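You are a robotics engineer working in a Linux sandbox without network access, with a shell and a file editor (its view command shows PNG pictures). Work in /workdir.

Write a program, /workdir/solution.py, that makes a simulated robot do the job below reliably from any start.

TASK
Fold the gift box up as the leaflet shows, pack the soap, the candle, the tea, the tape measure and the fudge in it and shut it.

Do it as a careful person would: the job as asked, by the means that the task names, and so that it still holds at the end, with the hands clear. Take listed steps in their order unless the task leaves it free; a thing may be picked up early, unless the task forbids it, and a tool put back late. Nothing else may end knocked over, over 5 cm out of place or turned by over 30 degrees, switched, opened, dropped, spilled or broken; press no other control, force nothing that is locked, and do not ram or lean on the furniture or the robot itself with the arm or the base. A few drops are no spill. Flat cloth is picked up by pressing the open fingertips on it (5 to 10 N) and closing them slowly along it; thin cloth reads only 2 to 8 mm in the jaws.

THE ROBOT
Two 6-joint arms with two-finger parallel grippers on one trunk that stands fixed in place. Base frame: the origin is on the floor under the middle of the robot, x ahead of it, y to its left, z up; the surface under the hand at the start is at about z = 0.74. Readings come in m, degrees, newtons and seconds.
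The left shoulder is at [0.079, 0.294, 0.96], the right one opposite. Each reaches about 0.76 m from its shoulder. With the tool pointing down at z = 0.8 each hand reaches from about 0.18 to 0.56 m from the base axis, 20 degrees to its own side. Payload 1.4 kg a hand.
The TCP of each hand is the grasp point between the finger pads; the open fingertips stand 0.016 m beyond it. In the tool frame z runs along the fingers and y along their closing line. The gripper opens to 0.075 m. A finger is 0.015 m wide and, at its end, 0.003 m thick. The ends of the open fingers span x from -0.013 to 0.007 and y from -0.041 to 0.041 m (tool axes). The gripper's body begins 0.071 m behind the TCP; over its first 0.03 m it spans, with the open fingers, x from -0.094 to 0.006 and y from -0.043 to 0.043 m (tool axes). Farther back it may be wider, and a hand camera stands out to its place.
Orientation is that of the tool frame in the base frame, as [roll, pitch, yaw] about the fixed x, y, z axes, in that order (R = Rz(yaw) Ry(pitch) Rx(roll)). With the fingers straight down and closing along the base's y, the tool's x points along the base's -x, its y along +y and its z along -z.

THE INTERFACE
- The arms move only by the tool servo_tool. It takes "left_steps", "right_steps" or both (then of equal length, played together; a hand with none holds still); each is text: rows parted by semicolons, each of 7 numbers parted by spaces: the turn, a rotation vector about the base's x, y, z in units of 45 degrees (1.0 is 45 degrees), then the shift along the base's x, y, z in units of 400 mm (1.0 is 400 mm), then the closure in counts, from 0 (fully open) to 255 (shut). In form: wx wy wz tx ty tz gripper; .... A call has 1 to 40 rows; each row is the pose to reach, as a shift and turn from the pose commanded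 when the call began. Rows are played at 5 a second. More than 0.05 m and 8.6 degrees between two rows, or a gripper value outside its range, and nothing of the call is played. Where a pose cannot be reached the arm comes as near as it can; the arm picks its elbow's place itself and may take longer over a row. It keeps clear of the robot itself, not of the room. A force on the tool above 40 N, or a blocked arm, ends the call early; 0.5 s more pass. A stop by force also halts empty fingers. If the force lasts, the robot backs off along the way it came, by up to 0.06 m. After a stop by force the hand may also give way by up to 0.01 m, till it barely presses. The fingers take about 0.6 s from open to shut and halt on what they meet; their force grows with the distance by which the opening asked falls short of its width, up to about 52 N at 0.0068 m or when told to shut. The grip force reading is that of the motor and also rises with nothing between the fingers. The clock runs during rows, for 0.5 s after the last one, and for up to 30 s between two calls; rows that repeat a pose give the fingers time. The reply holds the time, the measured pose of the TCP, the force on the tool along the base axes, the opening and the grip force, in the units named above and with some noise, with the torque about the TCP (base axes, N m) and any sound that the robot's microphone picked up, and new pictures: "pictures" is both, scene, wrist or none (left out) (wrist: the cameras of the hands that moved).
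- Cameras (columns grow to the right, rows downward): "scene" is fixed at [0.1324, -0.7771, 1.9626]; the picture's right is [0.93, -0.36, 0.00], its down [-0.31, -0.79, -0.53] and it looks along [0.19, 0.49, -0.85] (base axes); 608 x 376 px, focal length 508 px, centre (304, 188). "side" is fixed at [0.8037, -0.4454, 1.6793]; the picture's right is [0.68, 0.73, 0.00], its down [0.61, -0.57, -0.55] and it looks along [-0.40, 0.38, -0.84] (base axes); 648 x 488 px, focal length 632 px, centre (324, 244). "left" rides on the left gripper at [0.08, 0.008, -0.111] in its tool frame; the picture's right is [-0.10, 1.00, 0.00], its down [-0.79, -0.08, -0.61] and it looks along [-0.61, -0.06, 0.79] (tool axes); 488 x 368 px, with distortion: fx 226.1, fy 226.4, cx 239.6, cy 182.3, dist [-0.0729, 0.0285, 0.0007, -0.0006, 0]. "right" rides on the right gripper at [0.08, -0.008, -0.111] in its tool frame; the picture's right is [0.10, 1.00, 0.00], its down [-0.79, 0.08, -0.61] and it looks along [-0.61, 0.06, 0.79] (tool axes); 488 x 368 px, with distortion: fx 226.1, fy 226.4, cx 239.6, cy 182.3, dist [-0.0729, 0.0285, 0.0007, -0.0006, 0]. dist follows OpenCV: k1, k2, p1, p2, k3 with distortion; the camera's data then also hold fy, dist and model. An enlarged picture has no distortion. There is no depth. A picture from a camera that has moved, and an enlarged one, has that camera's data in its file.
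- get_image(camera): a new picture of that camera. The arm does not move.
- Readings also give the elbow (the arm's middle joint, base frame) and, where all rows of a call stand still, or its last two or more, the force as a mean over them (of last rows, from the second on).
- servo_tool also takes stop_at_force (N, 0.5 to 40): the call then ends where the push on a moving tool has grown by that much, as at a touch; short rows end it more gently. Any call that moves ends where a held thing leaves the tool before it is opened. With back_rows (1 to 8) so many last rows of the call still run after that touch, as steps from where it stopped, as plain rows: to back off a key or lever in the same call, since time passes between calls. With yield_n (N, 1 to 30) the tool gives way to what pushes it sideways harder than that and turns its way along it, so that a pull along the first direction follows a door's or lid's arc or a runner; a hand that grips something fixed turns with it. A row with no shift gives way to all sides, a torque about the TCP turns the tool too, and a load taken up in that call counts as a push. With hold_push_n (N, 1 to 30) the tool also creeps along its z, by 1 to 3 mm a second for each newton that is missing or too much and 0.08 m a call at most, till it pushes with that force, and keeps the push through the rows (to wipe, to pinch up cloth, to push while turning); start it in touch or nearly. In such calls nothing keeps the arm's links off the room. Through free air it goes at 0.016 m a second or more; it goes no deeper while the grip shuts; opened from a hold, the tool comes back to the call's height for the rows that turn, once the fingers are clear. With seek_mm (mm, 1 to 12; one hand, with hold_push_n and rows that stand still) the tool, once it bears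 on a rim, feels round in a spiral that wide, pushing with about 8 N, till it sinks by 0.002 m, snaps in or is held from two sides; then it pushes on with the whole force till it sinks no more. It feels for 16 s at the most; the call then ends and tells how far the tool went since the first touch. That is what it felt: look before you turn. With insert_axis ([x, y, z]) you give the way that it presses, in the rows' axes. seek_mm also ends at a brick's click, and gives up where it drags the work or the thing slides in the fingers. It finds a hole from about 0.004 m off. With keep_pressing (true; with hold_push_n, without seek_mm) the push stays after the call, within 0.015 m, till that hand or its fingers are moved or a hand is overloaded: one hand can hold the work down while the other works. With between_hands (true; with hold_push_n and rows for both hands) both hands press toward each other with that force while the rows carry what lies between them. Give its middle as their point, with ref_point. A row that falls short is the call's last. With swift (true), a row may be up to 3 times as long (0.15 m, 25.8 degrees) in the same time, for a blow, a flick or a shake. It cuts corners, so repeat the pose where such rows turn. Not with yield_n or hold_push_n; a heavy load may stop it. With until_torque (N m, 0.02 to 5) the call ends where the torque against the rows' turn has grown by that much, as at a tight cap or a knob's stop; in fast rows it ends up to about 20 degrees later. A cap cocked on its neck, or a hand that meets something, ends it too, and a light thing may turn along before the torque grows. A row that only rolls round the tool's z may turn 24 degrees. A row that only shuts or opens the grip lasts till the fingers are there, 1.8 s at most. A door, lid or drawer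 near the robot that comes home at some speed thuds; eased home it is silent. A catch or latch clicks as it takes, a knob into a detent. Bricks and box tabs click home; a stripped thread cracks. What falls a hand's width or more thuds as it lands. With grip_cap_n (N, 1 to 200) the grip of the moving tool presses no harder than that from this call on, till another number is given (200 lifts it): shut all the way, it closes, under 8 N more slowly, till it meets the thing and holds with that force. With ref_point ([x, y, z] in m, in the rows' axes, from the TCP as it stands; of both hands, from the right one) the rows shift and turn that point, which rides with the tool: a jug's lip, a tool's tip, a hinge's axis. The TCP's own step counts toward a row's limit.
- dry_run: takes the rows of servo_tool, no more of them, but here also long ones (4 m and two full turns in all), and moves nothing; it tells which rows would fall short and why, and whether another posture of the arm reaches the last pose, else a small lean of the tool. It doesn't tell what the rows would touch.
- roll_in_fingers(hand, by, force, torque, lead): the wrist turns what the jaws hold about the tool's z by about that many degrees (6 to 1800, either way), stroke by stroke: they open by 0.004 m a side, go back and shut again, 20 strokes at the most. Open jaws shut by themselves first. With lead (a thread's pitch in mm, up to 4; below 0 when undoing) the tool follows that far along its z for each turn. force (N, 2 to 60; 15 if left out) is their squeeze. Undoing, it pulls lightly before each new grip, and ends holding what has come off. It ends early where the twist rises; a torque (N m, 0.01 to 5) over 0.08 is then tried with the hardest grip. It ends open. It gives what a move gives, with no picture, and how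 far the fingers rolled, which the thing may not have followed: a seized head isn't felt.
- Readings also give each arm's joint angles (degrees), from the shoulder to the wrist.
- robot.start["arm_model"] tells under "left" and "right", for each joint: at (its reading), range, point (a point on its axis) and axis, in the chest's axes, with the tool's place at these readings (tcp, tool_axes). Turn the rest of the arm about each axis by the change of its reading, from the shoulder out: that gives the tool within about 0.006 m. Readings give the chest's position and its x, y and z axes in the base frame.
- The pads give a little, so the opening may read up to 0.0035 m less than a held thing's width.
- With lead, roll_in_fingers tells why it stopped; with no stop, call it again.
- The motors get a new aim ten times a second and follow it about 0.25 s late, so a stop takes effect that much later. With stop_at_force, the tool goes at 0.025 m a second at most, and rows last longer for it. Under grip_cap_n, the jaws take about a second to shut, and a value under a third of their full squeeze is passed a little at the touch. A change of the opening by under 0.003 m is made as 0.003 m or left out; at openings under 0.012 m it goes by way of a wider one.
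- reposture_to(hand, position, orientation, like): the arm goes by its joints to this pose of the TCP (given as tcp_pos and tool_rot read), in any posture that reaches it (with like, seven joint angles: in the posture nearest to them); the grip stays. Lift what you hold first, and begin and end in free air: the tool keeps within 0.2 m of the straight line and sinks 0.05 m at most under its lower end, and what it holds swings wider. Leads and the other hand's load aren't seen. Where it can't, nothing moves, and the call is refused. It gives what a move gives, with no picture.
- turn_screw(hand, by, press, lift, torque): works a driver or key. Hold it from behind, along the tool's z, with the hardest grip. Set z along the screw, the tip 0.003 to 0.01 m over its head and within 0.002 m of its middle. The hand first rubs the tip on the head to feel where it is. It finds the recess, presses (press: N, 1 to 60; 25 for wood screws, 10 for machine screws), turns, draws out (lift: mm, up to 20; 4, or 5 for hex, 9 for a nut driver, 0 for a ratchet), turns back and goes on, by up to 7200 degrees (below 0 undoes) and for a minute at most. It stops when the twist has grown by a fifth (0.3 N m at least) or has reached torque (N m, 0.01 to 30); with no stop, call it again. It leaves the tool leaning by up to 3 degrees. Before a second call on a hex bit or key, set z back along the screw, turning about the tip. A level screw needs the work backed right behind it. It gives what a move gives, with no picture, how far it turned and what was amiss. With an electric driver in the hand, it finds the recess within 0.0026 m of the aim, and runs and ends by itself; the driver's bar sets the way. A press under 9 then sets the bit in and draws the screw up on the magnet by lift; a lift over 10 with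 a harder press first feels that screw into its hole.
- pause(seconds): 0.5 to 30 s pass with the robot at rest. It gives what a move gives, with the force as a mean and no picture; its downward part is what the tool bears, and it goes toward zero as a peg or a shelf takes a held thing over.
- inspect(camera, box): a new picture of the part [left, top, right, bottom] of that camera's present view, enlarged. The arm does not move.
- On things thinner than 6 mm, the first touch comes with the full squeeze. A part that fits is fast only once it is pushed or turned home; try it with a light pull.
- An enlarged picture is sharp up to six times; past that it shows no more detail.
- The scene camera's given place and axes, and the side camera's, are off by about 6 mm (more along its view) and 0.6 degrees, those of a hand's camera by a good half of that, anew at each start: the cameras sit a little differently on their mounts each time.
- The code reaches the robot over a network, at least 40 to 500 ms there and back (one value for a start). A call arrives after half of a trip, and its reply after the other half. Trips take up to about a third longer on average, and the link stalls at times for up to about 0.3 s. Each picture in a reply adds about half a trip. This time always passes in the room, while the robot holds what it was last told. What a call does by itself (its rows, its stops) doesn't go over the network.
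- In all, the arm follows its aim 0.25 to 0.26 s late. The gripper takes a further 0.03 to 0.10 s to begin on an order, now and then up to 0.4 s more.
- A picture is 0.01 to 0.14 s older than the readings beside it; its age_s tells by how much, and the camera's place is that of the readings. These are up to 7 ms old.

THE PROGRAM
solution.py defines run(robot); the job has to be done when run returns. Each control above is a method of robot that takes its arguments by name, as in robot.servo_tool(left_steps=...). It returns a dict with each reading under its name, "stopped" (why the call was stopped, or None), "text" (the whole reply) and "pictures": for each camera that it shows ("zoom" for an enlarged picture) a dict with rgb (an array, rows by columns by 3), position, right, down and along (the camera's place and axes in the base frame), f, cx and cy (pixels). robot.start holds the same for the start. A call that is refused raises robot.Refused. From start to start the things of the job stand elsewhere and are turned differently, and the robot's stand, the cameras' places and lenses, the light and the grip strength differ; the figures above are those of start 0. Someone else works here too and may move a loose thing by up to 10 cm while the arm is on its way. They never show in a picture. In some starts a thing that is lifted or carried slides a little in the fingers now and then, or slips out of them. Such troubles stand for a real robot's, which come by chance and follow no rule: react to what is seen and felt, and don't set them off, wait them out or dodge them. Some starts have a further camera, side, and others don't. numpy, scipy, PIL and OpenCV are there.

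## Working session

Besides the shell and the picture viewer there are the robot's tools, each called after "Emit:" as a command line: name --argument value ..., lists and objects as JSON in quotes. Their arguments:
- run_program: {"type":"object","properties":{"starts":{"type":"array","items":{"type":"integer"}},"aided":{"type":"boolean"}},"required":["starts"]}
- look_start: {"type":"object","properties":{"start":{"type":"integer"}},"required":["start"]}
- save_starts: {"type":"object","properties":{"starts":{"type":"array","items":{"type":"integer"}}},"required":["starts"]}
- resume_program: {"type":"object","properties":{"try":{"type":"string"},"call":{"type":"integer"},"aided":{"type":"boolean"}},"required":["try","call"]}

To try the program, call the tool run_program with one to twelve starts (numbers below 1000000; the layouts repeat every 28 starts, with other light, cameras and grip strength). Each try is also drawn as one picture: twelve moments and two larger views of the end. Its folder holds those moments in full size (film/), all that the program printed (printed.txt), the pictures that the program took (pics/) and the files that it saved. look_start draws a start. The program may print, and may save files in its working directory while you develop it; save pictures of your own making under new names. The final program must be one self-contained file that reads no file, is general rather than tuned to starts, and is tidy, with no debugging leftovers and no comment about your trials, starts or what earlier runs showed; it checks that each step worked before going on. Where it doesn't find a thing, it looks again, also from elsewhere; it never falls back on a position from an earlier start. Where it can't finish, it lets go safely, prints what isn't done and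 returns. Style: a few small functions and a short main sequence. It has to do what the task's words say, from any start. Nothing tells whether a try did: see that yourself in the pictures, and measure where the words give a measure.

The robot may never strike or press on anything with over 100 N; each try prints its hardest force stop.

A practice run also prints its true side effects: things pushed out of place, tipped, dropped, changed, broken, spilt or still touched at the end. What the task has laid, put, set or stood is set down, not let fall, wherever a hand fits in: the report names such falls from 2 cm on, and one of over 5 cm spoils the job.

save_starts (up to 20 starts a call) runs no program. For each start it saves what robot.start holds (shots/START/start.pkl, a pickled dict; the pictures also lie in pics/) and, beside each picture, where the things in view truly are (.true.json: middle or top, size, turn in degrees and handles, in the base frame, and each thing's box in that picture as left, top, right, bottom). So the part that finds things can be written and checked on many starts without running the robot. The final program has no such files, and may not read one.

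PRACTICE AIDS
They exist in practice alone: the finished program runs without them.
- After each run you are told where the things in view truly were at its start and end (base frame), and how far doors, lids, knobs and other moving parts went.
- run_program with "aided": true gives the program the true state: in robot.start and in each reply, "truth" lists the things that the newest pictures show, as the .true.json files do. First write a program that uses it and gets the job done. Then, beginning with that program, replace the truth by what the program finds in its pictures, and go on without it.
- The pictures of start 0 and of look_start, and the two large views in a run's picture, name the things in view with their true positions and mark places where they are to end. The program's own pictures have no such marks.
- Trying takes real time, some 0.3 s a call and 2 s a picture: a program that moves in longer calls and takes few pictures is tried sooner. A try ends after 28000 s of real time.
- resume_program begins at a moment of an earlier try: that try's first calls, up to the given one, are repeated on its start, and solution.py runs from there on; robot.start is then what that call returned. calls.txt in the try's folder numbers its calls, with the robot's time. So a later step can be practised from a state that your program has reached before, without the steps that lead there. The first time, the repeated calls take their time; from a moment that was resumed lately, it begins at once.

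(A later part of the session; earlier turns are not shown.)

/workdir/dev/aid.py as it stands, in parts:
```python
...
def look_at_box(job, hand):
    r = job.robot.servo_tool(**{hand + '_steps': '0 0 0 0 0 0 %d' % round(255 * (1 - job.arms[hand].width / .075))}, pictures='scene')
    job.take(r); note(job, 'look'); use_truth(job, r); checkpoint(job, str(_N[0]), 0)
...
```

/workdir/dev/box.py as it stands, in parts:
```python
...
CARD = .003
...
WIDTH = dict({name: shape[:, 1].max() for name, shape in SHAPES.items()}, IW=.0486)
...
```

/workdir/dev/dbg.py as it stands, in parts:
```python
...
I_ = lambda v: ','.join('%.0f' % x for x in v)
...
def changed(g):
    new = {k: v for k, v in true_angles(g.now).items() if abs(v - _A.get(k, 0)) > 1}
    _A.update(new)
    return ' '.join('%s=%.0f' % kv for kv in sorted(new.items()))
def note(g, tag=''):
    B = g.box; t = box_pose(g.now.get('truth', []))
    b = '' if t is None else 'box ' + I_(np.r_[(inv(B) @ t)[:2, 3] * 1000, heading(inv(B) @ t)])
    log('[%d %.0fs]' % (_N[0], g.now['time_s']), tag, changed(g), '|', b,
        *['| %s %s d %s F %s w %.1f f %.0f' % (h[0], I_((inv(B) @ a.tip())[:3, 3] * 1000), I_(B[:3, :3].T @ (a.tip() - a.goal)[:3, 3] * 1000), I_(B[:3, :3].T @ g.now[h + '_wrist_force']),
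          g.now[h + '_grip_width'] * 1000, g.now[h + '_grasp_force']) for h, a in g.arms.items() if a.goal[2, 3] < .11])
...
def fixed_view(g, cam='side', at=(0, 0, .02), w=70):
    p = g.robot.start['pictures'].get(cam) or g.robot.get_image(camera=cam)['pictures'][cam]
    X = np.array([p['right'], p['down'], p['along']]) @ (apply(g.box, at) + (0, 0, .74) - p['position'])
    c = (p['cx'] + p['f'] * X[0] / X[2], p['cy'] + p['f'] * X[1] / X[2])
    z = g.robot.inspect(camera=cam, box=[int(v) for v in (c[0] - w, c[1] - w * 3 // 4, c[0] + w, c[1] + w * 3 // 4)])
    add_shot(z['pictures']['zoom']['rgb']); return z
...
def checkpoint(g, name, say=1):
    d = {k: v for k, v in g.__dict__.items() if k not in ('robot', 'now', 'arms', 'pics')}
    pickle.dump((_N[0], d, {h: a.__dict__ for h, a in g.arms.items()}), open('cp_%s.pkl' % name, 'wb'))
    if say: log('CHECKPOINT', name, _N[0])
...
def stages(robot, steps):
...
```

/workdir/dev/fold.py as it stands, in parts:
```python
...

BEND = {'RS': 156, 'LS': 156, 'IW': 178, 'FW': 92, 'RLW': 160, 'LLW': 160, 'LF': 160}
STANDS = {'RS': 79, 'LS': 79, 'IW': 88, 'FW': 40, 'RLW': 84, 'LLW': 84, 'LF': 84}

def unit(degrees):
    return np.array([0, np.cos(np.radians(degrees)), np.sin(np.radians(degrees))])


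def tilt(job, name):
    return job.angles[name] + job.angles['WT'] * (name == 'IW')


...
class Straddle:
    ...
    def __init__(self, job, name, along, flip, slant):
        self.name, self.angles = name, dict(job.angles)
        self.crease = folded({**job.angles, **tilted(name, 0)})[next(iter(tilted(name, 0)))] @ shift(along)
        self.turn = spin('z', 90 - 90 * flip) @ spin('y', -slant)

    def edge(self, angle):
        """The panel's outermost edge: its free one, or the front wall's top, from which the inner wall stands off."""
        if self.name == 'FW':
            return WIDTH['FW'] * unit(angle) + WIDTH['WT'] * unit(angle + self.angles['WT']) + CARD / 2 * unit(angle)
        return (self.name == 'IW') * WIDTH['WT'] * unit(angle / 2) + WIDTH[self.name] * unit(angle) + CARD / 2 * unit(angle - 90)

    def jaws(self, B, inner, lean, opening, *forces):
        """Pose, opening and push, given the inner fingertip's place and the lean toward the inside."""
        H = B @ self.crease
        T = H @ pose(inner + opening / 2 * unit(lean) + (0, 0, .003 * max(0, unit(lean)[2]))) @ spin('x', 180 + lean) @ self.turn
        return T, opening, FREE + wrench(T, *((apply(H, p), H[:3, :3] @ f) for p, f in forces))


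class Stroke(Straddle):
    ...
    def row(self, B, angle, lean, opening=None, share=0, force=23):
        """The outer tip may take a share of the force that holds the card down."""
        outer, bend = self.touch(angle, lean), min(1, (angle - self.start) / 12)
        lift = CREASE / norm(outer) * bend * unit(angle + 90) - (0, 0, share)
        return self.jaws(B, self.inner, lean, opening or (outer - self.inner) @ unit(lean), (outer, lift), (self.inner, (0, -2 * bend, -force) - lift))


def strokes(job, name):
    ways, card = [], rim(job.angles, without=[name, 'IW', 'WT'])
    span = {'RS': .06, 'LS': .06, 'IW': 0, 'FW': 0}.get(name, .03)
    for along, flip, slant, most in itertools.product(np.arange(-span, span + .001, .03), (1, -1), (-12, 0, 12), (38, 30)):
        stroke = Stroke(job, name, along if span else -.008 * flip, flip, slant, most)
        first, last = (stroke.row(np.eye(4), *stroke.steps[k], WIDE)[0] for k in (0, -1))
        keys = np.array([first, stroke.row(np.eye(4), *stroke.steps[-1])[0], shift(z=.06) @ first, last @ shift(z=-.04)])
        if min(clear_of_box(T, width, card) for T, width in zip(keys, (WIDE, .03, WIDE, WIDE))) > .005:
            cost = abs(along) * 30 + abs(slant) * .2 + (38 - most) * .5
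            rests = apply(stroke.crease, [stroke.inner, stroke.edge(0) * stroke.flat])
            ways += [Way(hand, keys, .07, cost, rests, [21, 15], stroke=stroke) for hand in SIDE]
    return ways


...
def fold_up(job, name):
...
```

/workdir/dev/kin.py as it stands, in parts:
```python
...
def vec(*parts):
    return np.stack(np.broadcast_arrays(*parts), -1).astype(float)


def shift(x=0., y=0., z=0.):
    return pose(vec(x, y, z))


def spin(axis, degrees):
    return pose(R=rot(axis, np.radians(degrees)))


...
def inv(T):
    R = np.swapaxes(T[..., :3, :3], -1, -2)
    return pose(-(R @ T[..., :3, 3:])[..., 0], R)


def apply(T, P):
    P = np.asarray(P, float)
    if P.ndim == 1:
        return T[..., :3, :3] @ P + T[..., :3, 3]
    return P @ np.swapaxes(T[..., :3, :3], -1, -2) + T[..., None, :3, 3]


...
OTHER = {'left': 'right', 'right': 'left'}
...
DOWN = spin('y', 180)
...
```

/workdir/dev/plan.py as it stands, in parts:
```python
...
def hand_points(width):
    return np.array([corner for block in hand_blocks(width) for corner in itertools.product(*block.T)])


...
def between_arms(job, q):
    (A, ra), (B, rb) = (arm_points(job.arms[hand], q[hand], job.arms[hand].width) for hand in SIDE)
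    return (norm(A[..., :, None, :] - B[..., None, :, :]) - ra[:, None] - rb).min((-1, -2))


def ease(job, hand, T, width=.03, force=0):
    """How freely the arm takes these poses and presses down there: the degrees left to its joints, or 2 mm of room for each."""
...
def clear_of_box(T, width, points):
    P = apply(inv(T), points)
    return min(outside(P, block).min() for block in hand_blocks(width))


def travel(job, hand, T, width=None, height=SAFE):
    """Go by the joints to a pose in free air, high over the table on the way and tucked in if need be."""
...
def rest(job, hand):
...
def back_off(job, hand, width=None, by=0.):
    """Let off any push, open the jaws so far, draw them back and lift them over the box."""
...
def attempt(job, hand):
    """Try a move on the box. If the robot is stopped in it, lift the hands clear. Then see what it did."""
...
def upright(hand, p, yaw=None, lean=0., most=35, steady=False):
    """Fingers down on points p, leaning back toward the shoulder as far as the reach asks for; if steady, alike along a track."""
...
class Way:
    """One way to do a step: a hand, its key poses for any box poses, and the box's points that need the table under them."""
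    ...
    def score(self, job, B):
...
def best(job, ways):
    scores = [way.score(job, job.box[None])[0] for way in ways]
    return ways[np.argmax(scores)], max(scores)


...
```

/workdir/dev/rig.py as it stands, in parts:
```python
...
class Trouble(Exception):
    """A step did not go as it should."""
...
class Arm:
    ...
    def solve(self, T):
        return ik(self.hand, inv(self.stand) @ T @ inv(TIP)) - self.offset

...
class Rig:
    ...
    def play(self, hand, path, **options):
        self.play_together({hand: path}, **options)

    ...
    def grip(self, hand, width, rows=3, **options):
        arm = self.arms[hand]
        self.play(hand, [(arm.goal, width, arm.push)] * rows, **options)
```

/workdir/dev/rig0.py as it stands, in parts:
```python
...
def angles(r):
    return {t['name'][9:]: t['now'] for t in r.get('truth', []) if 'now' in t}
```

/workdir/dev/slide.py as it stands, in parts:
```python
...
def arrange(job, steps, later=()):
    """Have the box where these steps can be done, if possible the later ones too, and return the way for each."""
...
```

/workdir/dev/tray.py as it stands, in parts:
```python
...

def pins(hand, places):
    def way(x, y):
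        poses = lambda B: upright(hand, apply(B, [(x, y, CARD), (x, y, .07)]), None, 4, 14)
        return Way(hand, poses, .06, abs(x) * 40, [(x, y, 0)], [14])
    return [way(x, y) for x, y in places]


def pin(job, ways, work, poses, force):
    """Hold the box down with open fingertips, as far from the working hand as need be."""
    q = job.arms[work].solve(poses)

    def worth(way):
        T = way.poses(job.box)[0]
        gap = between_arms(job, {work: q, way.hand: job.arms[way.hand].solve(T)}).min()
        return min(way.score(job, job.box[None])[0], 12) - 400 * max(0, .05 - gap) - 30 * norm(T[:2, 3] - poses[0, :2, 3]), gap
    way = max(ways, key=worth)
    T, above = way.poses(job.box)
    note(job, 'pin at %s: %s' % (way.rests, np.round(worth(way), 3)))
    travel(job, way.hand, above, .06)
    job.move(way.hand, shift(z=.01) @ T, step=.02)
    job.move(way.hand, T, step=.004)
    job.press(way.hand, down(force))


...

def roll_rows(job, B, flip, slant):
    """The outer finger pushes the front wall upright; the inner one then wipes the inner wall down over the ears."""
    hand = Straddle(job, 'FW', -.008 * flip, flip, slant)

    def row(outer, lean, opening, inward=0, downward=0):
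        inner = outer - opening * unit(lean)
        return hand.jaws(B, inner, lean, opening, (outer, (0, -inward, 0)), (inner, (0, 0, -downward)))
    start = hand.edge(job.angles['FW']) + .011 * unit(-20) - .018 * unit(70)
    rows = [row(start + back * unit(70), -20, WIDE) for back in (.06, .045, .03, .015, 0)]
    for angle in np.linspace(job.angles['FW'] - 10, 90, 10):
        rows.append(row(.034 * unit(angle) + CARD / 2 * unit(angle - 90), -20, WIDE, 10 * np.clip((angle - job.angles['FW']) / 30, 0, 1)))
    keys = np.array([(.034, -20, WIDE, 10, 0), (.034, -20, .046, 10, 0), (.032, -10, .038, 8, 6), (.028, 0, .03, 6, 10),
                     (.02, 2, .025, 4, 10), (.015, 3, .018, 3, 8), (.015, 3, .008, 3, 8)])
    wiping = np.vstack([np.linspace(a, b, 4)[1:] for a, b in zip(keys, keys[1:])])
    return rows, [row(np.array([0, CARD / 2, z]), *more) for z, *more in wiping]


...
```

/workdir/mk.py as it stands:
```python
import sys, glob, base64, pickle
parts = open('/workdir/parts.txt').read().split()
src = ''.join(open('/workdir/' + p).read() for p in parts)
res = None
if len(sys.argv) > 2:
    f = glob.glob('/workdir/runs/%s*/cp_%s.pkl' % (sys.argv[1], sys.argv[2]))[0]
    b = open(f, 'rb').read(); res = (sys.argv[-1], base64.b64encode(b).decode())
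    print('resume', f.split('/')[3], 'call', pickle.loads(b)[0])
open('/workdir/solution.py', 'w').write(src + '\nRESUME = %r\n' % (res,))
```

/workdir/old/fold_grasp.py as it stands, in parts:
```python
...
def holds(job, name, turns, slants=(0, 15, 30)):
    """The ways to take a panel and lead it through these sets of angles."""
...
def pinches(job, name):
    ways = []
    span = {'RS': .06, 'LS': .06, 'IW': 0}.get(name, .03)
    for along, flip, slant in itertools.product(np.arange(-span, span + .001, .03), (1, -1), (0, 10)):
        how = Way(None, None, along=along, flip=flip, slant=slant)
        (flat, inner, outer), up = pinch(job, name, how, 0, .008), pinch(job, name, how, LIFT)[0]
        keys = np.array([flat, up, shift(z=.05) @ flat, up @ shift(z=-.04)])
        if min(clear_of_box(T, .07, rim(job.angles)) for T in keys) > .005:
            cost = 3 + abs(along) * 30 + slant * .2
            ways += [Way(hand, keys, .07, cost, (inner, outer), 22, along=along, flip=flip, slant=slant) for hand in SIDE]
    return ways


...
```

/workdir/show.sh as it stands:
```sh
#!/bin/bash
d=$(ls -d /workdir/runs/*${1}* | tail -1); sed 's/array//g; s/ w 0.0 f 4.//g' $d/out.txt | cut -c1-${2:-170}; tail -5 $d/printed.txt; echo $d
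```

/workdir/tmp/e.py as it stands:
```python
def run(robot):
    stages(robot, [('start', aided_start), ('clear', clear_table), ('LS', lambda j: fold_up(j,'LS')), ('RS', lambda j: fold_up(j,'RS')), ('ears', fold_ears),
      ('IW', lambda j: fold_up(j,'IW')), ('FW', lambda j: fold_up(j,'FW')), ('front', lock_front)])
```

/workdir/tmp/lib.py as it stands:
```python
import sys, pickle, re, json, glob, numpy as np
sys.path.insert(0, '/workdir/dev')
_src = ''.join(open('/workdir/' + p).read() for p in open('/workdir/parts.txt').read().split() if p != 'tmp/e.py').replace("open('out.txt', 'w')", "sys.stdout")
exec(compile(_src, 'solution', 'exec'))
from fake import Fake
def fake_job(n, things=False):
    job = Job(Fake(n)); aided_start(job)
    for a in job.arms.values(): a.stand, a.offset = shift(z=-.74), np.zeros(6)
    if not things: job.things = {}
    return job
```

```bash
cd /workdir; python3 - <<'EOF'
s = open('dev/tray.py').read()
i = s.index('def roll_rows')
s = s[:i] + '''class Front(Straddle):
    """The hand across the front wall, which rises together with the inner wall as one long flap."""

    REACH = WIDTH['FW'] + WIDTH['WT'] + WIDTH['IW']

    def __init__(self, job, flip, slant):
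        super().__init__(job, 'FW', 0, flip, slant)

    def by_outer(self, B, outer, lean, opening, force=(0, 0, 0)):
        return self.jaws(B, outer - opening * unit(lean), lean, opening, (outer, force))

    def lifting(self, B):
        """The outer finger slips under the flap's edge and carries it up."""
        rows = [self.by_outer(B, vec(0, self.REACH + .014, z), -35, .05) for z in (.06, .04, .025, .012, .006, .002)]
        rows += [self.by_outer(B, vec(0, self.REACH + y, 0), -35, .05, (0, -2, -3)) for y in np.arange(.014, -.009, -.0025)]
        for angle in np.arange(2, 89, 3.5):
            radius, lean, opening, thrust = (np.interp(angle, (0, 40, 88), v) for v in ((.096, .086, .084), (-35, -30, -15), (.05, .04, .03), (4, 2, 0)))
            rows.append(self.by_outer(B, radius * unit(angle), lean, opening, 3 * min(1, angle / 12) * unit(angle + 90) - thrust * unit(angle)))
        return rows + rows[-1:] * 2 + [self.by_outer(B, radius * unit(angle), -15, .03) for radius, angle in ((.09, 70), (.1, 55), (.12, 50), (.14, 50))]

    def rolling(self, B):
        """The inner finger pushes the flap upright and wipes it down over the ears, while the outer one backs the front wall."""
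        rows = [self.jaws(B, vec(0, .1, z), -20, .05) for z in (.11, .09, .07, .05)]
        for angle in np.arange(30, 90, 5):
            inner = .088 * unit(angle) + vec(0, .0045, 0)
            rows.append(self.jaws(B, inner, -20, .05, (inner, 3 * np.clip((angle - 45) / 25, 0, 1) * unit(angle + 90))))
        for fold in np.arange(0, 176, 5):
            inner = WIDTH['FW'] * unit(90) + WIDTH['WT'] * unit(90 + fold / 2) + .033 * unit(90 + fold) + CARD / 2 * unit(fold)
            inner = inner + vec(0, np.interp(fold, (70, 110), (.003, 0)), 0)
            lean = np.interp(fold, (90, 150), (-20, 0))
            opening = .05 if fold < 75 else (np.interp(fold, (75, 105), (.012, CARD / 2)) - inner[1]) / unit(lean)[1]
            wipe = np.interp(fold, (0, 25), (3, 8)) * unit(180 + fold)
            back = np.interp(fold, (90, 130, 175), (0, 11, 16)) * unit(180)
            rows.append(self.jaws(B, inner, lean, opening, (inner, wipe), (inner + opening * unit(lean), back)))
        return rows


def front_steps(job):
    ways = []
    for flip, slant in itertools.product((1, -1), (-15, 0, 15)):
        front = Front(job, flip, slant)
        lifting, rolling = front.lifting(np.eye(4)), front.rolling(np.eye(4))
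        keys = [row[0] for row in (rolling[-1], lifting[6], lifting[0], lifting[-5], rolling[0], rolling[16], rolling[34])]
        ways.append(Way(job.front, np.array(keys), .05, abs(slant) * .2, [(0, -.085, 0), (0, -.21, 0)], [8], front=front))
    return [ways, pins(OTHER[job.front], itertools.product((-.03, 0, .03), (0, .02, .04)), 0, 22, 30)]


def roll_front(job, way):
    hand = way.hand
    lifting, rolling = way.front.lifting(job.box), way.front.rolling(job.box)
    rest(job, hand)
    pin(job, front_steps(job)[1], hand, np.array([row[0] for row in lifting + rolling]), 18)
    if job.angles['FW'] < 30:
        travel(job, hand, lifting[0][0], lifting[0][1], height=.06)
        job.play(hand, lifting[:16], pictures='wrist'); note(job, 'under')
        job.play(hand, lifting[16:28], pictures='wrist'); note(job, 'lifting')
        job.play(hand, lifting[28:-4], pictures='wrist'); note(job, 'up'); fixed_view(job, at=(0, -.09, .04), w=90)
        job.play(hand, lifting[-4:])
    travel(job, hand, rolling[0][0], rolling[0][1], height=.08)
    job.play(hand, rolling[:16], grip_cap_n=30, pictures='wrist'); note(job, 'raised'); fixed_view(job, at=(0, -.09, .04), w=90)
    for k in range(16, len(rolling), 6):
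        job.play(hand, rolling[k:k + 6], pictures='wrist'); note(job, 'rolling'); fixed_view(job, at=(0, -.08, .03))
    job.grip(hand, 0, 5, grip_cap_n=200, pictures='wrist'); note(job, 'squeezed'); fixed_view(job, at=(0, -.08, .03))
    back_off(job, hand, .03)
    back_off(job, OTHER[hand])


def lock_front(job):
    for _ in range(1):
        if tilt(job, 'IW') > 165:
            return
        if job.angles['FW'] < 30:
            fold_up(job, 'IW')
        way = arrange(job, lambda: front_steps(job))[0]
        checkpoint(job, 'IW')
        with attempt(job, way.hand):
            roll_front(job, way)
    raise Trouble('the inner wall does not click in')
'''
s = s.replace('''def pins(hand, places):
    def way(x, y):
        poses = lambda B: upright(hand, apply(B, [(x, y, CARD), (x, y, .07)]), None, 4, 14)
        return Way(hand, poses, .06, abs(x) * 40, [(x, y, 0)], [14])''', '''def pins(hand, places, width=.06, lean=4, most=14):
    def way(x, y):
        poses = lambda B: upright(hand, apply(B, [(x, y, CARD), (x, y, .07)]), None, lean, most)
        return Way(hand, poses, width, abs(x) * 40, [(x, y, 0)], [14])''')
s = s.replace("travel(job, way.hand, above, .06)", "travel(job, way.hand, above, way.width)")
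open('dev/tray.py', 'w').write(s)
s = open('dev/fold.py').read()
s = s.replace("BEND = {'RS': 156, 'LS': 156, 'IW': 178, 'FW': 92,", "BEND = {'RS': 156, 'LS': 156, 'IW': 45,").replace("'IW': 88, 'FW': 40,", "'IW': 4.5,")
s = s.replace('''        """The panel's outermost edge: its free one, or the front wall's top, from which the inner wall stands off."""
        if self.name == 'FW':
            return WIDTH['FW'] * unit(angle) + WIDTH['WT'] * unit(angle + self.angles['WT']) + CARD / 2 * unit(angle)
''', '''        """The lower corner of the panel's free edge."""
''')
s = s.replace("self.name, self.angles = name, dict(job.angles)", "self.name = name").replace("'IW': 0, 'FW': 0}", "'IW': 0}")
open('dev/fold.py', 'w').write(s)
open('tmp/e.py', 'w').write('''def run(robot):
    stages(robot, [('start', aided_start), ('clear', clear_table), ('LS', lambda j: fold_up(j,'LS')), ('RS', lambda j: fold_up(j,'RS')), ('ears', fold_ears),
      ('IW', lambda j: fold_up(j,'IW')), ('front', lock_front)])
''')
EOF
ls runs/051_start8/cp_* | head -3; python3 mk.py 051 321 IW; cat > tmp/t.py <<'EOF'
exec(open('/workdir/tmp/lib.py').read())
job = fake_job(8)
n, d, arms = pickle.load(open('/workdir/runs/051_start8/cp_321.pkl', 'rb'))
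job.__dict__.update(d); print(job.angles)
for ways in front_steps(job):
    print([round(w.score(job, job.box[None])[0], 1) for w in ways])
way = best(job, front_steps(job)[0])[0]
R = way.front.rolling(job.box); L = way.front.lifting(job.box)
print(len(L), len(R))
for r in R[14::3]: print(I_((inv(job.box) @ r[0])[:3, 3] * 1000), round(r[1] * 1000), r[2].round(2))
q = job.arms['left'].solve(np.array([r[0] for r in L + R]))
for w in front_steps(job)[1]:
    print(w.rests, between_arms(job, {'left': q, 'right': job.arms['right'].solve(w.poses(job.box)[0])}).min().round(3))
EOF
python3 tmp/t.py
```

```text
runs/051_start8/cp_321.pkl
runs/051_start8/cp_332.pkl
runs/051_start8/cp_343.pkl
resume 051_start8 call 321
{'base': 0.0, 'FW': -0.0, 'WT': 4.9, 'IW': 1.0, 'BW': 0.1, 'LID': 0.0, 'LF': 0.3, 'RS': 81.2, 'RFE': 82.4, 'RBE': 82.4, 'RLW': 0.4, 'LS': 84.0, 'LFE': 85.2, 'LBE': 82.2, 'LLW': 0.6}
[np.float64(-99.0), np.float64(-99.0), np.float64(-99.0), np.float64(17.0), np.float64(18.4), np.float64(-99.0)]
[np.float64(18.8), np.float64(18.8), np.float64(18.8), np.float64(20.0), np.float64(20.0), np.float64(20.0), np.float64(18.8), np.float64(18.8), np.float64(18.8)]
47 52
0,-135,80 50 [ 0.66 -2.88  0.52  0.01  0.   -0.  ]
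0,-117,82 50 [ 0.9  -3.88 -0.35  0.04  0.01  0.  ]
0,-107,80 50 [ 1.48 -6.41 -2.39  0.11  0.03 -0.  ]
0,-98,76 50 [ 1.47 -6.39 -4.59  0.16  0.04 -0.  ]
0,-91,70 50 [ 1.16 -5.01 -6.13  0.18  0.04 -0.  ]
0,-85,63 50 [ 0.76 -3.29 -7.25  0.19  0.04 -0.  ]
-0,-80,55 48 [ 0.31 -1.35 -7.88  0.18  0.04  0.  ]
0,-76,47 44 [ 0.15 -0.66 -7.97  0.15  0.03  0.  ]
0,-74,40 40 [ 0.62 -2.69 -7.52  0.1   0.02  0.  ]
0,-75,33 36 [ 1.13 -4.91 -6.55  0.08  0.02  0.  ]
0,-78,27 30 [ 1.35 -5.83 -5.14  0.06  0.01  0.  ]
0,-81,23 24 [ 1.47 -6.36 -3.38  0.04  0.01  0.  ]
0,-85,19 16 [ 1.7  -7.37 -1.39  0.01  0.    0.  ]
[(-0.03, 0, 0)] -0.023
[(-0.03, 0.02, 0)] -0.007
[(-0.03, 0.04, 0)] 0.008
[(0, 0, 0)] -0.003
[(0, 0.02, 0)] 0.006
[(0, 0.04, 0)] 0.004
[(0.03, 0, 0)] -0.003
[(0.03, 0.02, 0)] 0.015
[(0.03, 0.04, 0)] 0.012
```

```bash
cd /workdir; cat >> tmp/t.py <<'EOF'
print()
for y in (0,.02,.04):
  for lean in (20,30):
    out=[]
    for yaw in (0,90,180,270):
      for slant in (-15,0,15):
        T = job.box @ shift(0,y,CARD) @ spin('y', slant) @ spin('x', -lean) @ spin('z', yaw) @ DOWN
        e = ease(job,'right',T[None],0,18)[0]
        if e>0: out.append('%d/%d e%.0f g%.0f' % (yaw,slant,e,1000*between_arms(job, {'left': q, 'right': job.arms['right'].solve(T)}).min()))
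    print(y,lean,out)
EOF
python3 tmp/t.py | tail -6
```

```text
0 20 ['90/-15 e8 g-8', '90/0 e6 g3', '180/-15 e7 g16', '180/0 e23 g2', '180/15 e11 g10', '270/-15 e16 g-23', '270/0 e21 g-16', '270/15 e4 g-1']
0 30 ['90/-15 e10 g6', '90/0 e3 g20', '180/-15 e14 g17', '180/0 e18 g3', '180/15 e8 g17', '270/-15 e22 g9', '270/0 e15 g6']
0.02 20 ['90/-15 e11 g1', '90/0 e9 g14', '180/-15 e10 g23', '180/0 e25 g1', '180/15 e13 g18', '270/-15 e18 g-4', '270/0 e23 g1', '270/15 e5 g2']
0.02 30 ['90/-15 e13 g22', '90/0 e5 g19', '180/-15 e16 g31', '180/0 e20 g17', '180/15 e11 g31', '270/-15 e23 g2', '270/0 e17 g16']
0.04 20 ['90/-15 e13 g14', '90/0 e12 g18', '180/-15 e12 g33', '180/0 e26 g19', '180/15 e15 g34', '270/-15 e20 g9', '270/0 e24 g14', '270/15 e6 g21']
0.04 30 ['90/-15 e15 g33', '90/0 e7 g29', '180/-15 e17 g47', '180/0 e22 g37', '180/15 e13 g47', '270/-15 e25 g15', '270/0 e19 g30']
```

```bash
cd /workdir; python3 - <<'EOF'
s = open('dev/tray.py').read()
s = s.replace('''    return [ways, pins(OTHER[job.front], itertools.product((-.03, 0, .03), (0, .02, .04)), 0, 22, 30)]''', '''    holds = []
    for yaw, slant in itertools.product((0, 90, 180, 270), (-15, 0, 15)):
        T = shift(0, .035, CARD) @ spin('y', slant) @ spin('x', -26) @ spin('z', yaw) @ DOWN
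        holds.append(Way(OTHER[job.front], np.array([T, shift(z=.07) @ T]), 0, abs(slant) * .1, [(0, .035, 0)], [18]))
    return [ways, holds]''')
s = s.replace("def pins(hand, places, width=.06, lean=4, most=14):", "def pins(hand, places):").replace("None, lean, most)", "None, 4, 14)").replace("Way(hand, poses, width, abs(x)", "Way(hand, poses, .06, abs(x)")
s = s.replace('''        gap = between_arms(job, {work: q, way.hand: job.arms[way.hand].solve(T)}).min()
''', '''        gap = min(between_arms(job, {work: q, way.hand: job.arms[way.hand].solve(T)}).min(),
                  clear_of_box(T, way.width, apply(poses, hand_points(.05)).reshape(-1, 3)), clear_of_box(poses, .05, apply(T, hand_points(way.width))))
''')
open('dev/tray.py', 'w').write(s)
EOF
python3 mk.py 051 321 IW; cat > tmp/t.py <<'EOF'
exec(open('/workdir/tmp/lib.py').read())
job = fake_job(8)
n, d, arms = pickle.load(open('/workdir/runs/051_start8/cp_321.pkl', 'rb'))
job.__dict__.update(d)
try: lock_front(job)
except Trouble as e: print(e)
EOF
cd /tmp/fk; python3 /workdir/tmp/t.py | cut -c1-150
```

```text
resume 051_start8 call 321
CHECKPOINT IW 0
[0 4s] pin at [(0, 0.035, 0)]: [-0.004  0.037]  | 
[0 20s] under  |  | l 8,-166,6 d 8,1,-10 F 0,1,-0 w 50.0 f 0 | r 69,79,-66 d 69,44,-69 F 1,1,-1 w 3.0 f 0
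[0 23s] lifting  |  | l -10,-123,86 d -10,17,19 F 0,1,-0 w 40.0 f 0 | r 69,79,-66 d 69,44,-69 F 1,1,-1 w 3.0 f 0
[0 27s] up  |  | l -6,-66,93 d -6,17,4 F 0,1,-0 w 30.3 f 0 | r 69,79,-66 d 69,44,-69 F 1,1,-1 w 3.0 f 0
[0 34s] raised  |  | l -6,-113,85 d -6,15,4 F 0,1,-0 w 50.0 f 0 | r 69,79,-66 d 69,44,-69 F 1,1,-1 w 3.0 f 0
[0 36s] rolling  |  | l -12,-75,82 d -12,29,3 F 0,1,-0 w 50.0 f 0 | r 69,79,-66 d 69,44,-69 F 1,1,-1 w 3.0 f 0
[0 38s] rolling  |  | l -6,-79,56 d -6,10,-12 F 0,1,-0 w 50.0 f 0 | r 69,79,-66 d 69,44,-69 F 1,1,-1 w 3.0 f 0
[0 40s] rolling  |  | l 2,-92,29 d 2,-13,-23 F 0,1,-0 w 46.8 f 0 | r 69,79,-66 d 69,44,-69 F 1,1,-1 w 3.0 f 0
[0 42s] rolling  |  | l -1,-68,23 d -1,6,-15 F 0,1,-0 w 38.5 f 0 | r 69,79,-66 d 69,44,-69 F 1,1,-1 w 3.0 f 0
[0 44s] rolling  |  | l -9,-45,20 d -9,34,-6 F 0,1,-0 w 28.2 f 0 | r 69,79,-66 d 69,44,-69 F 1,1,-1 w 3.0 f 0
[0 46s] rolling  |  | l -14,-40,23 d -14,47,5 F 0,1,-0 w 12.6 f 0 | r 69,79,-66 d 69,44,-69 F 1,1,-1 w 3.0 f 0
[0 48s] squeezed  |  | l -19,-36,35 d -19,51,17 F 0,1,-0 w 3.0 f 0 | r 69,79,-66 d 69,44,-69 F 1,1,-1 w 3.0 f 0
[0 54s] look  |  | l -8,-85,83 d -8,2,13 F 0,1,-0 w 30.0 f 0 | r -5,29,87 d -5,-6,17 F 1,1,-1 w 3.0 f 0
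the inner wall does not click in
```

Emit:
resume_program --try "runs/051_start8" --call 321 --aided true

```text
start 8: the program ran to its end; ended at 855 s after 40 calls; force stops 0; side effects: gift box inner is still touched; picture: runs/052_start8/film.png
truly, at the start (base frame, m): gift box middle [0.424, 0.001, 0.741], turned -173.0 degrees; soap middle [0.319, 0.248, 0.75], turned 177.0 degrees; gift box inside top [0.424, -0.001, 0.743], turned -173.0 degrees; candle middle [0.412, 0.268, 0.75], turned 73.0 degrees; tea middle [0.542, 0.242, 0.75], turned -84.0 degrees; tape measure middle [0.35, -0.38, 0.749], turned 42.0 degrees; fudge middle [0.391, -0.501, 0.75], turned 57.0 degrees; gift box right lid wing middle [0.353, -0.241, 0.741], turned to 0.0 degrees (shut 90.0, open 0.0); gift box right back ear middle [0.329, -0.128, 0.741], turned to 0.0 degrees (shut 90.0, open 0.0); gift box lid middle [0.453, -0.224, 0.741], turned to 0.0 degrees (shut 90.0, open 0.0); gift box back wall middle [0.439, -0.114, 0.741], turned to -0.0 degrees (shut 90.0, open 0.0); gift box right side middle [0.313, -0.013, 0.741], turned to 0.0 degrees (shut 90.0, open 0.0); gift box lid flap middle [0.467, -0.33, 0.741], turned to 0.0 degrees (shut 90.0, open 0.0); gift box left lid wing middle [0.554, -0.214, 0.741], turned to 0.0 degrees (shut 90.0, open 0.0); gift box left back ear middle [0.549, -0.099, 0.741], turned to 0.0 degrees (shut 90.0, open 0.0); gift box left side middle [0.534, 0.016, 0.741], turned to 0.0 degrees (shut 90.0, open 0.0)
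truly, at the end (base frame, m): gift box middle [0.387, 0.035, 0.741], turned -167.0 degrees; soap middle [0.402, 0.567, 0.75], turned -150.0 degrees; gift box inside top [0.388, 0.033, 0.743], turned -167.0 degrees; candle middle [0.313, 0.562, 0.75], turned 29.0 degrees; tape measure middle [0.47, -0.558, 0.749], turned -31.0 degrees; fudge middle [0.391, -0.501, 0.75], turned 57.0 degrees; gift box inner wall middle [0.366, 0.126, 0.797], turned to 72.0 degrees (shut 90.0, open 0.0); gift box wall top middle [0.361, 0.149, 0.787], turned to 32.0 degrees (shut 90.0, open 0.0); gift box front wall middle [0.364, 0.136, 0.763], turned to 58.9 degrees (shut 90.0, open 0.0); gift box left front ear middle [0.425, 0.137, 0.769], turned to 85.1 degrees (shut 90.0, open 0.0); gift box right front ear middle [0.307, 0.11, 0.77], turned to 83.0 degrees (shut 90.0, open 0.0); gift box left back ear middle [0.468, -0.041, 0.768], turned to 82.1 degrees (shut 90.0, open 0.0); gift box right back ear middle [0.347, -0.069, 0.77], turned to 82.3 degrees (shut 90.0, open 0.0); gift box left side middle [0.474, 0.055, 0.766], turned to 84.5 degrees (shut 90.0, open 0.0); gift box back wall middle [0.414, -0.079, 0.742], turned to 0.1 degrees (shut 90.0, open 0.0); gift box right side middle [0.3, 0.014, 0.766], turned to 81.3 degrees (shut 90.0, open 0.0)
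truly, parts that move: gift box right lid wing turns from 90 (shut) to 0 (open) degrees: 0 at the start, 0 to 0 on the way, 0 at the end; gift box right back ear turns from 90 (shut) to 0 (open) degrees: 0 at the start, 0 to 82.6 on the way, 82.3 at the end; gift box lid turns from 90 (shut) to 0 (open) degrees: 0 at the start, -0.1 to 0 on the way, -0.1 at the end; gift box back wall turns from 90 (shut) to 0 (open) degrees: -0 at the start, -0 to 0.2 on the way, 0.1 at the end; gift box right side turns from 90 (shut) to 0 (open) degrees: 0 at the start, 0 to 87.7 on the way, 81.3 at the end; gift box lid flap turns from 90 (shut) to 0 (open) degrees: 0 at the start, 0 to 0 on the way, 0 at the end; gift box left lid wing turns from 90 (shut) to 0 (open) degrees: 0 at the start, 0 to 0 on the way, 0 at the end; gift box left back ear turns from 90 (shut) to 0 (open) degrees: 0 at the start, 0 to 82.4 on the way, 82.1 at the end
```

```bash
cd /workdir; ./show.sh "" 190 | head -120
```

```text
CHECKPOINT IW 321
[322 799s] pin at [(0, 0.035, 0)]: [4.82  0.049]  | box 0,0,0
[328 817s] under LBE=82 LFE=85 LS=84 RBE=82 RFE=82 RS=81 WT=5 | box 0,0,0 | l -2,-175,17 d -2,-8,1 F 1,-3,1 w 49.9 f 1 | r 4,37,-1 d 4,2,-4 F -1,-1,22
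[329 820s] lifting FW=28 IW=12 WT=19 | box 0,0,0 | l -1,-138,68 d -1,2,0 F -1,-4,-2 w 41.9 f 1 | r 4,37,-1 d 4,2,-4 F -2,-1,21
[330 824s] up FW=82 IW=8 LFE=88 RFE=88 RS=80 WT=14 | box 0,0,0 | l -1,-77,90 d -1,6,1 F 2,-2,1 w 30.4 f 1 | r 5,38,-2 d 5,3,-5 F -2,1,21
[335 831s] raised FW=81 IW=5 WT=10 | box 0,0,0 | l -0,-123,83 d -0,4,2 F 3,-3,-0 w 50.2 f 0 | r 5,38,-2 d 5,3,-5 F -1,-1,21
[338 834s] rolling FW=92 IW=13 LFE=104 LS=83 RFE=99 WT=21 | box 0,0,0 | l -1,-94,76 d -1,10,-3 F 3,-4,2 w 50.2 f 0 | r 5,38,-2 d 5,3,-5 F -1,-1,20
[341 836s] rolling IW=15 LFE=109 RFE=102 WT=45 | box 0,0,0 | l -1,-81,63 d -1,8,-5 F 3,-3,5 w 50.2 f 0 | r 5,38,-2 d 5,3,-5 F -3,-0,20
[344 839s] rolling IW=24 LFE=105 RFE=105 RS=82 WT=56 | box 0,0,0 | l -0,-77,50 d -0,1,-2 F 1,-1,9 w 47.7 f 1 | r 5,37,-2 d 5,2,-5 F -1,-0,21
[347 841s] rolling IW=39 LS=84 RS=84 WT=55 | box 0,0,0 | l -0,-73,47 d -0,2,9 F 1,-6,14 w 39.7 f 0 | r 5,37,-2 d 5,2,-5 F -1,1,20
[350 843s] rolling FW=91 IW=83 LFE=97 LS=86 RFE=96 WT=38 | box 0,0,0 | l -0,-74,42 d -0,5,17 F -0,-7,10 w 29.8 f 7 | r 5,37,-2 d 5,2,-5 F -1,1,22
[353 846s] rolling IW=109 LFE=91 RFE=91 RS=87 WT=52 | box 0,0,0 | l 2,-80,33 d 2,7,15 F -4,-6,14 w 14.7 f 20 | r 5,37,-2 d 5,2,-5 F -0,1,21
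[356 848s] squeezed IW=121 LFE=90 LS=88 RFE=90 WT=58 | box 1,-0,0 | l 3,-83,32 d 3,4,14 F -4,-3,13 w 8.3 f 54 | r 5,37,-2 d 5,2,-5 F -1,0,21
[361 855s] look FW=59 IW=72 LFE=85 LS=84 RFE=83 RS=81 WT=32 | box 1,-0,0 | l -0,-90,69 d -0,-3,-1 F -1,0,-1 w 30.4 f 0 | r -3,34,75 d -3,-1,5 F 0,-0,-1
TROUBLE the inner wall does not click in
[361 855s]   | box 0,0,0 | l -1,-90,69 d -0,-3,-1 F -1,0,-1 w 30.4 f 0 | r -4,34,75 d -3,-1,5 F 0,-0,-1
/workdir/runs/052_start8
```

View /workdir/runs/052_start8/sheet.png

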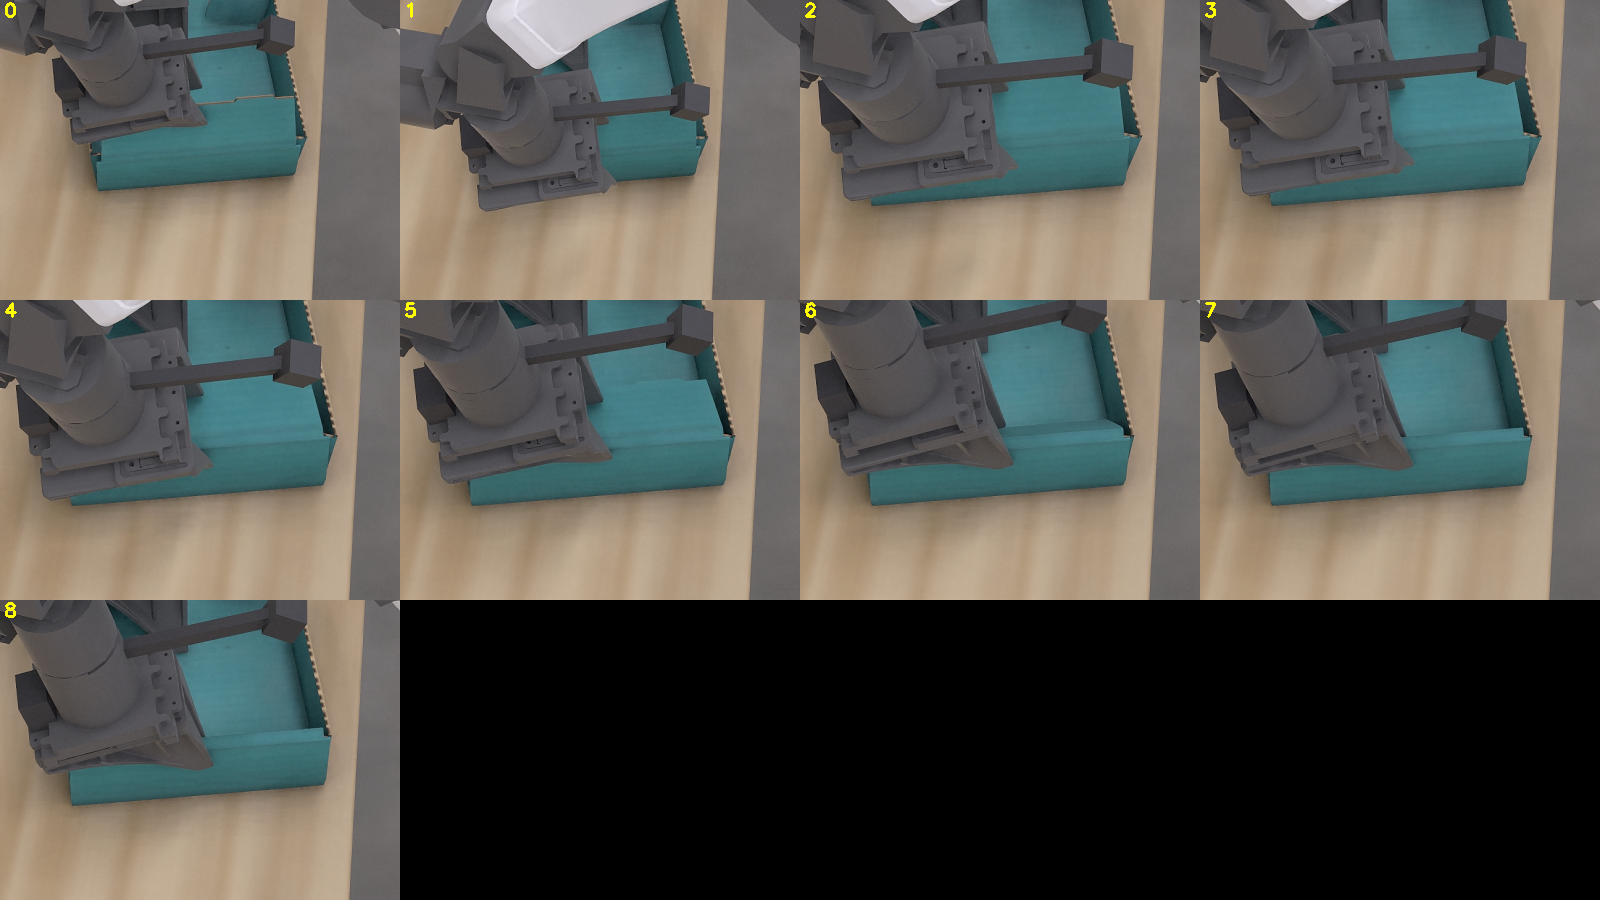

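```bash
cd /workdir; cat > tmp/e.py <<'EOF'
def exp(job):
    way = best(job, front_steps(job)[0])[0]
    hand = way.hand; B = job.box; F = way.front
    lifting, rolling = F.lifting(B), F.rolling(B)
    pin(job, front_steps(job)[1], hand, np.array([row[0] for row in lifting + rolling]), 18)
    travel(job, hand, lifting[0][0], lifting[0][1], height=.06)
    job.play(hand, lifting)
    travel(job, hand, rolling[0][0], rolling[0][1], height=.08)
    job.play(hand, rolling[:46], grip_cap_n=14, pictures='wrist'); note(job, 'rolling'); checkpoint(job, 'half')
    job.play(hand, rolling[46:], pictures='wrist'); note(job, 'rolled')
    def row(z, w, dn, inw=6, lean=0):
        outer = vec(0, CARD / 2, z)
        T, _, push = F.by_outer(B, outer, lean, .011, (0, -inw, -dn))
        return T, w, push
    job.play(hand, [row(.018, 0, 5)] * 6, pictures='wrist'); note(job, 'shut 14')
    for z, dn in ((.014, 12), (.01, 18), (.008, 24)):
        job.play(hand, [row(z, 0, dn)] * 4, pictures='wrist'); note(job, 'down %d' % dn)
    job.play(hand, [row(.008, 0, 15)] * 6, grip_cap_n=30, pictures='wrist'); note(job, 'shut 30')
    job.play(hand, [row(.008, 0, 25)] * 6, grip_cap_n=200, pictures='wrist'); note(job, 'shut 52')
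    back_off(job, hand, .03); back_off(job, OTHER[hand]); look_at_box(job, hand)
def run(robot):
    stages(robot, [('IW', 0), ('front', exp)])
EOF
python3 mk.py 051 321 IW
```

```text
resume 051_start8 call 321
```

Emit:
resume_program --try "runs/051_start8" --call 321 --aided true

```text
start 8: the program ran to its end; ended at 850 s after 20 calls; force stops 0; side effects: none; picture: runs/053_start8/film.png
truly, at the start (base frame, m): gift box middle [0.424, 0.001, 0.741], turned -173.0 degrees; soap middle [0.319, 0.248, 0.75], turned 177.0 degrees; gift box inside top [0.424, -0.001, 0.743], turned -173.0 degrees; candle middle [0.412, 0.268, 0.75], turned 73.0 degrees; tea middle [0.542, 0.242, 0.75], turned -84.0 degrees; tape measure middle [0.35, -0.38, 0.749], turned 42.0 degrees; fudge middle [0.391, -0.501, 0.75], turned 57.0 degrees; gift box right lid wing middle [0.353, -0.241, 0.741], turned to 0.0 degrees (shut 90.0, open 0.0); gift box right back ear middle [0.329, -0.128, 0.741], turned to 0.0 degrees (shut 90.0, open 0.0); gift box lid middle [0.453, -0.224, 0.741], turned to 0.0 degrees (shut 90.0, open 0.0); gift box back wall middle [0.439, -0.114, 0.741], turned to -0.0 degrees (shut 90.0, open 0.0); gift box right side middle [0.313, -0.013, 0.741], turned to 0.0 degrees (shut 90.0, open 0.0); gift box lid flap middle [0.467, -0.33, 0.741], turned to 0.0 degrees (shut 90.0, open 0.0); gift box left lid wing middle [0.554, -0.214, 0.741], turned to 0.0 degrees (shut 90.0, open 0.0); gift box left back ear middle [0.549, -0.099, 0.741], turned to 0.0 degrees (shut 90.0, open 0.0); gift box left side middle [0.534, 0.016, 0.741], turned to 0.0 degrees (shut 90.0, open 0.0)
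truly, at the end (base frame, m): gift box middle [0.388, 0.035, 0.741], turned -167.0 degrees; soap middle [0.402, 0.567, 0.75], turned -150.0 degrees; gift box inside top [0.388, 0.033, 0.743], turned -167.0 degrees; candle middle [0.313, 0.562, 0.75], turned 29.0 degrees; tape measure middle [0.47, -0.558, 0.749], turned -31.0 degrees; fudge middle [0.391, -0.501, 0.75], turned 57.0 degrees; gift box inner wall middle [0.365, 0.133, 0.797], turned to 69.6 degrees (shut 90.0, open 0.0); gift box wall top middle [0.36, 0.154, 0.783], turned to 34.2 degrees (shut 90.0, open 0.0); gift box front wall middle [0.364, 0.139, 0.761], turned to 51.5 degrees (shut 90.0, open 0.0); gift box left front ear middle [0.426, 0.136, 0.769], turned to 85.1 degrees (shut 90.0, open 0.0); gift box right front ear middle [0.307, 0.11, 0.77], turned to 83.0 degrees (shut 90.0, open 0.0); gift box left back ear middle [0.469, -0.041, 0.768], turned to 82.1 degrees (shut 90.0, open 0.0); gift box right back ear middle [0.347, -0.069, 0.77], turned to 82.3 degrees (shut 90.0, open 0.0); gift box left side middle [0.474, 0.055, 0.766], turned to 84.5 degrees (shut 90.0, open 0.0); gift box back wall middle [0.414, -0.079, 0.742], turned to 0.1 degrees (shut 90.0, open 0.0); gift box right side middle [0.3, 0.014, 0.766], turned to 81.3 degrees (shut 90.0, open 0.0)
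truly, parts that move: gift box right lid wing turns from 90 (shut) to 0 (open) degrees: 0 at the start, 0 to 0 on the way, 0 at the end; gift box right back ear turns from 90 (shut) to 0 (open) degrees: 0 at the start, 0 to 82.4 on the way, 82.3 at the end; gift box lid turns from 90 (shut) to 0 (open) degrees: 0 at the start, 0 to 0 on the way, 0 at the end; gift box back wall turns from 90 (shut) to 0 (open) degrees: -0 at the start, -0 to 0.2 on the way, 0.1 at the end; gift box right side turns from 90 (shut) to 0 (open) degrees: 0 at the start, 0 to 88 on the way, 81.3 at the end; gift box lid flap turns from 90 (shut) to 0 (open) degrees: 0 at the start, 0 to 0 on the way, 0 at the end; gift box left lid wing turns from 90 (shut) to 0 (open) degrees: 0 at the start, 0 to 0 on the way, 0 at the end; gift box left back ear turns from 90 (shut) to 0 (open) degrees: 0 at the start, 0 to 82.2 on the way, 82.1 at the end
```

```bash
cd /workdir; ./show.sh "" 160 | head -120
```

```text
[321 794s] pin at [(0, 0.035, 0)]: [4.82  0.049] LBE=82 LFE=85 LS=84 RBE=82 RFE=82 RS=81 WT=5 | box 0,0,0 | l -6,-145,90 d 2,-2,2 F 0,-1,-2 w 74.9 f 0
[331 831s] rolling FW=91 IW=78 LFE=98 RFE=98 RS=85 WT=35 | box 0,0,0 | l 0,-72,44 d 0,7,18 F 1,-8,14 w 32.3 f 9 | r 4,38,-1 d 4,3,-4 F 1,-1,20
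CHECKPOINT half 331
[332 833s] rolled IW=98 LFE=92 LS=86 RFE=92 RS=86 WT=53 | box 0,0,0 | l 2,-77,32 d 2,10,14 F -5,-6,12 w 21.1 f 12 | r 5,38,-1 d 5,3,-4 F 1,1,21
[333 835s] shut 14 IW=111 LFE=91 RFE=91 WT=56 | box 0,0,0 | l 3,-81,28 d 3,6,8 F -2,-4,7 w 14.4 f 10 | r 5,38,-1 d 5,3,-4 F -0,1,20
[334 837s] down 12 IW=120 LS=88 RS=88 WT=60 | box 0,0,0 | l 2,-84,14 d 2,4,-1 F 1,-4,16 w 9.6 f 12 | r 5,38,-1 d 5,3,-4 F -1,1,19
[335 838s] down 18  | box 0,0,0 | l 2,-84,7 d 2,3,-5 F 4,-5,21 w 9.3 f 9 | r 4,38,-1 d 4,3,-4 F 0,-0,21
[336 840s] down 24 WT=61 | box 0,0,0 | l 1,-85,5 d 1,3,-5 F 4,-5,28 w 9.3 f 10 | r 5,38,-2 d 5,3,-5 F -1,1,20 w 0.0 f 39
[337 842s] shut 30 IW=119 | box 0,0,0 | l 1,-85,7 d 1,3,-3 F 2,-4,21 w 9.0 f 33 | r 5,38,-2 d 5,3,-5 F -0,1,20
[338 844s] shut 52  | box 0,0,0 | l 1,-85,5 d 1,3,-4 F 3,-4,30 w 9.0 f 34 | r 4,39,-2 d 4,4,-5 F -1,0,20
[341 850s] look FW=52 IW=70 LFE=85 LS=84 RFE=83 RS=81 WT=34 | box 0,0,0 | l -1,-91,69 d -1,-3,-1 F 0,-0,-1 w 29.8 f 0 | r -2,35,75 d -2,0,5 F -0,-0,-2
CHECKPOINT front 341
/workdir/runs/053_start8
```

```bash
cd /workdir; cat > tmp/e.py <<'EOF'
def exp(job):
    way = best(job, front_steps(job)[0])[0]
    hand = way.hand; B = job.box; F = way.front
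    lifting, rolling = F.lifting(B), F.rolling(B)
    pin(job, front_steps(job)[1], hand, np.array([row[0] for row in lifting + rolling]), 18)
    travel(job, hand, lifting[0][0], lifting[0][1], height=.06)
    job.play(hand, lifting)
    travel(job, hand, rolling[0][0], rolling[0][1], height=.08)
    job.play(hand, rolling[:30], grip_cap_n=14, pictures='wrist'); note(job, 'rolling'); checkpoint(job, 'half')
    def row(wall, fold, inward):
        inner = WIDTH['FW'] * unit(wall) + WIDTH['WT'] * unit(wall + fold / 2) + .033 * unit(wall + fold) + CARD / 2 * unit(wall + fold - 90)
        inner = inner + vec(0, np.interp(fold, (70, 110), (.003, 0)), 0)
        lean = np.interp(fold, (90, 150), (-20, wall - 90))
        opening = (np.interp(fold, (75, 105), (.012, CARD / 2)) - inner @ unit(wall - 90)) / (unit(lean) @ unit(wall - 90))
        wipe = 8 * unit(wall + 90 + fold)
        return F.jaws(B, inner, lean, opening, (inner, wipe), (inner + opening * unit(lean), inward * unit(wall + 90)))
    keys = np.array([(90, 65, 0), (84, 80, -2), (80, 95, -2), (80, 110, 0), (80, 125, 3), (80, 140, 5), (80, 155, 7), (82, 170, 9), (85, 182, 10), (90, 182, 14)])
    for a, b in zip(keys, keys[1:]):
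        job.play(hand, [row(*k) for k in np.linspace(a, b, 5)[1:]] + [row(*b)] * 2, pictures='wrist'); note(job, str(b))
    def row(z, w, dn, inw=6, lean=0):
        outer = vec(0, CARD / 2, z)
        T, _, push = F.by_outer(B, outer, lean, .011, (0, -inw, -dn))
        return T, w, push
    job.play(hand, [row(.014, 0, 10)] * 6, pictures='wrist'); note(job, 'shut 14')
    job.play(hand, [row(.01, 0, 20)] * 6, grip_cap_n=30, pictures='wrist'); note(job, 'shut 30')
    back_off(job, hand, .03); back_off(job, OTHER[hand]); look_at_box(job, hand)
def run(robot):
    stages(robot, [('IW', 0), ('front', exp)])
EOF
sed -i "s/return ' '.join('%s=%.0f' % kv for kv in sorted(new.items()))/return ' '.join('%s=%.1f' % kv for kv in sorted(new.items()))/; s/if abs(v - _A.get(k, 0)) > 1}/if abs(v - _A.get(k, 0)) > .7}/" dev/dbg.py
python3 mk.py 051 321 IW
```

```text
resume 051_start8 call 321
```

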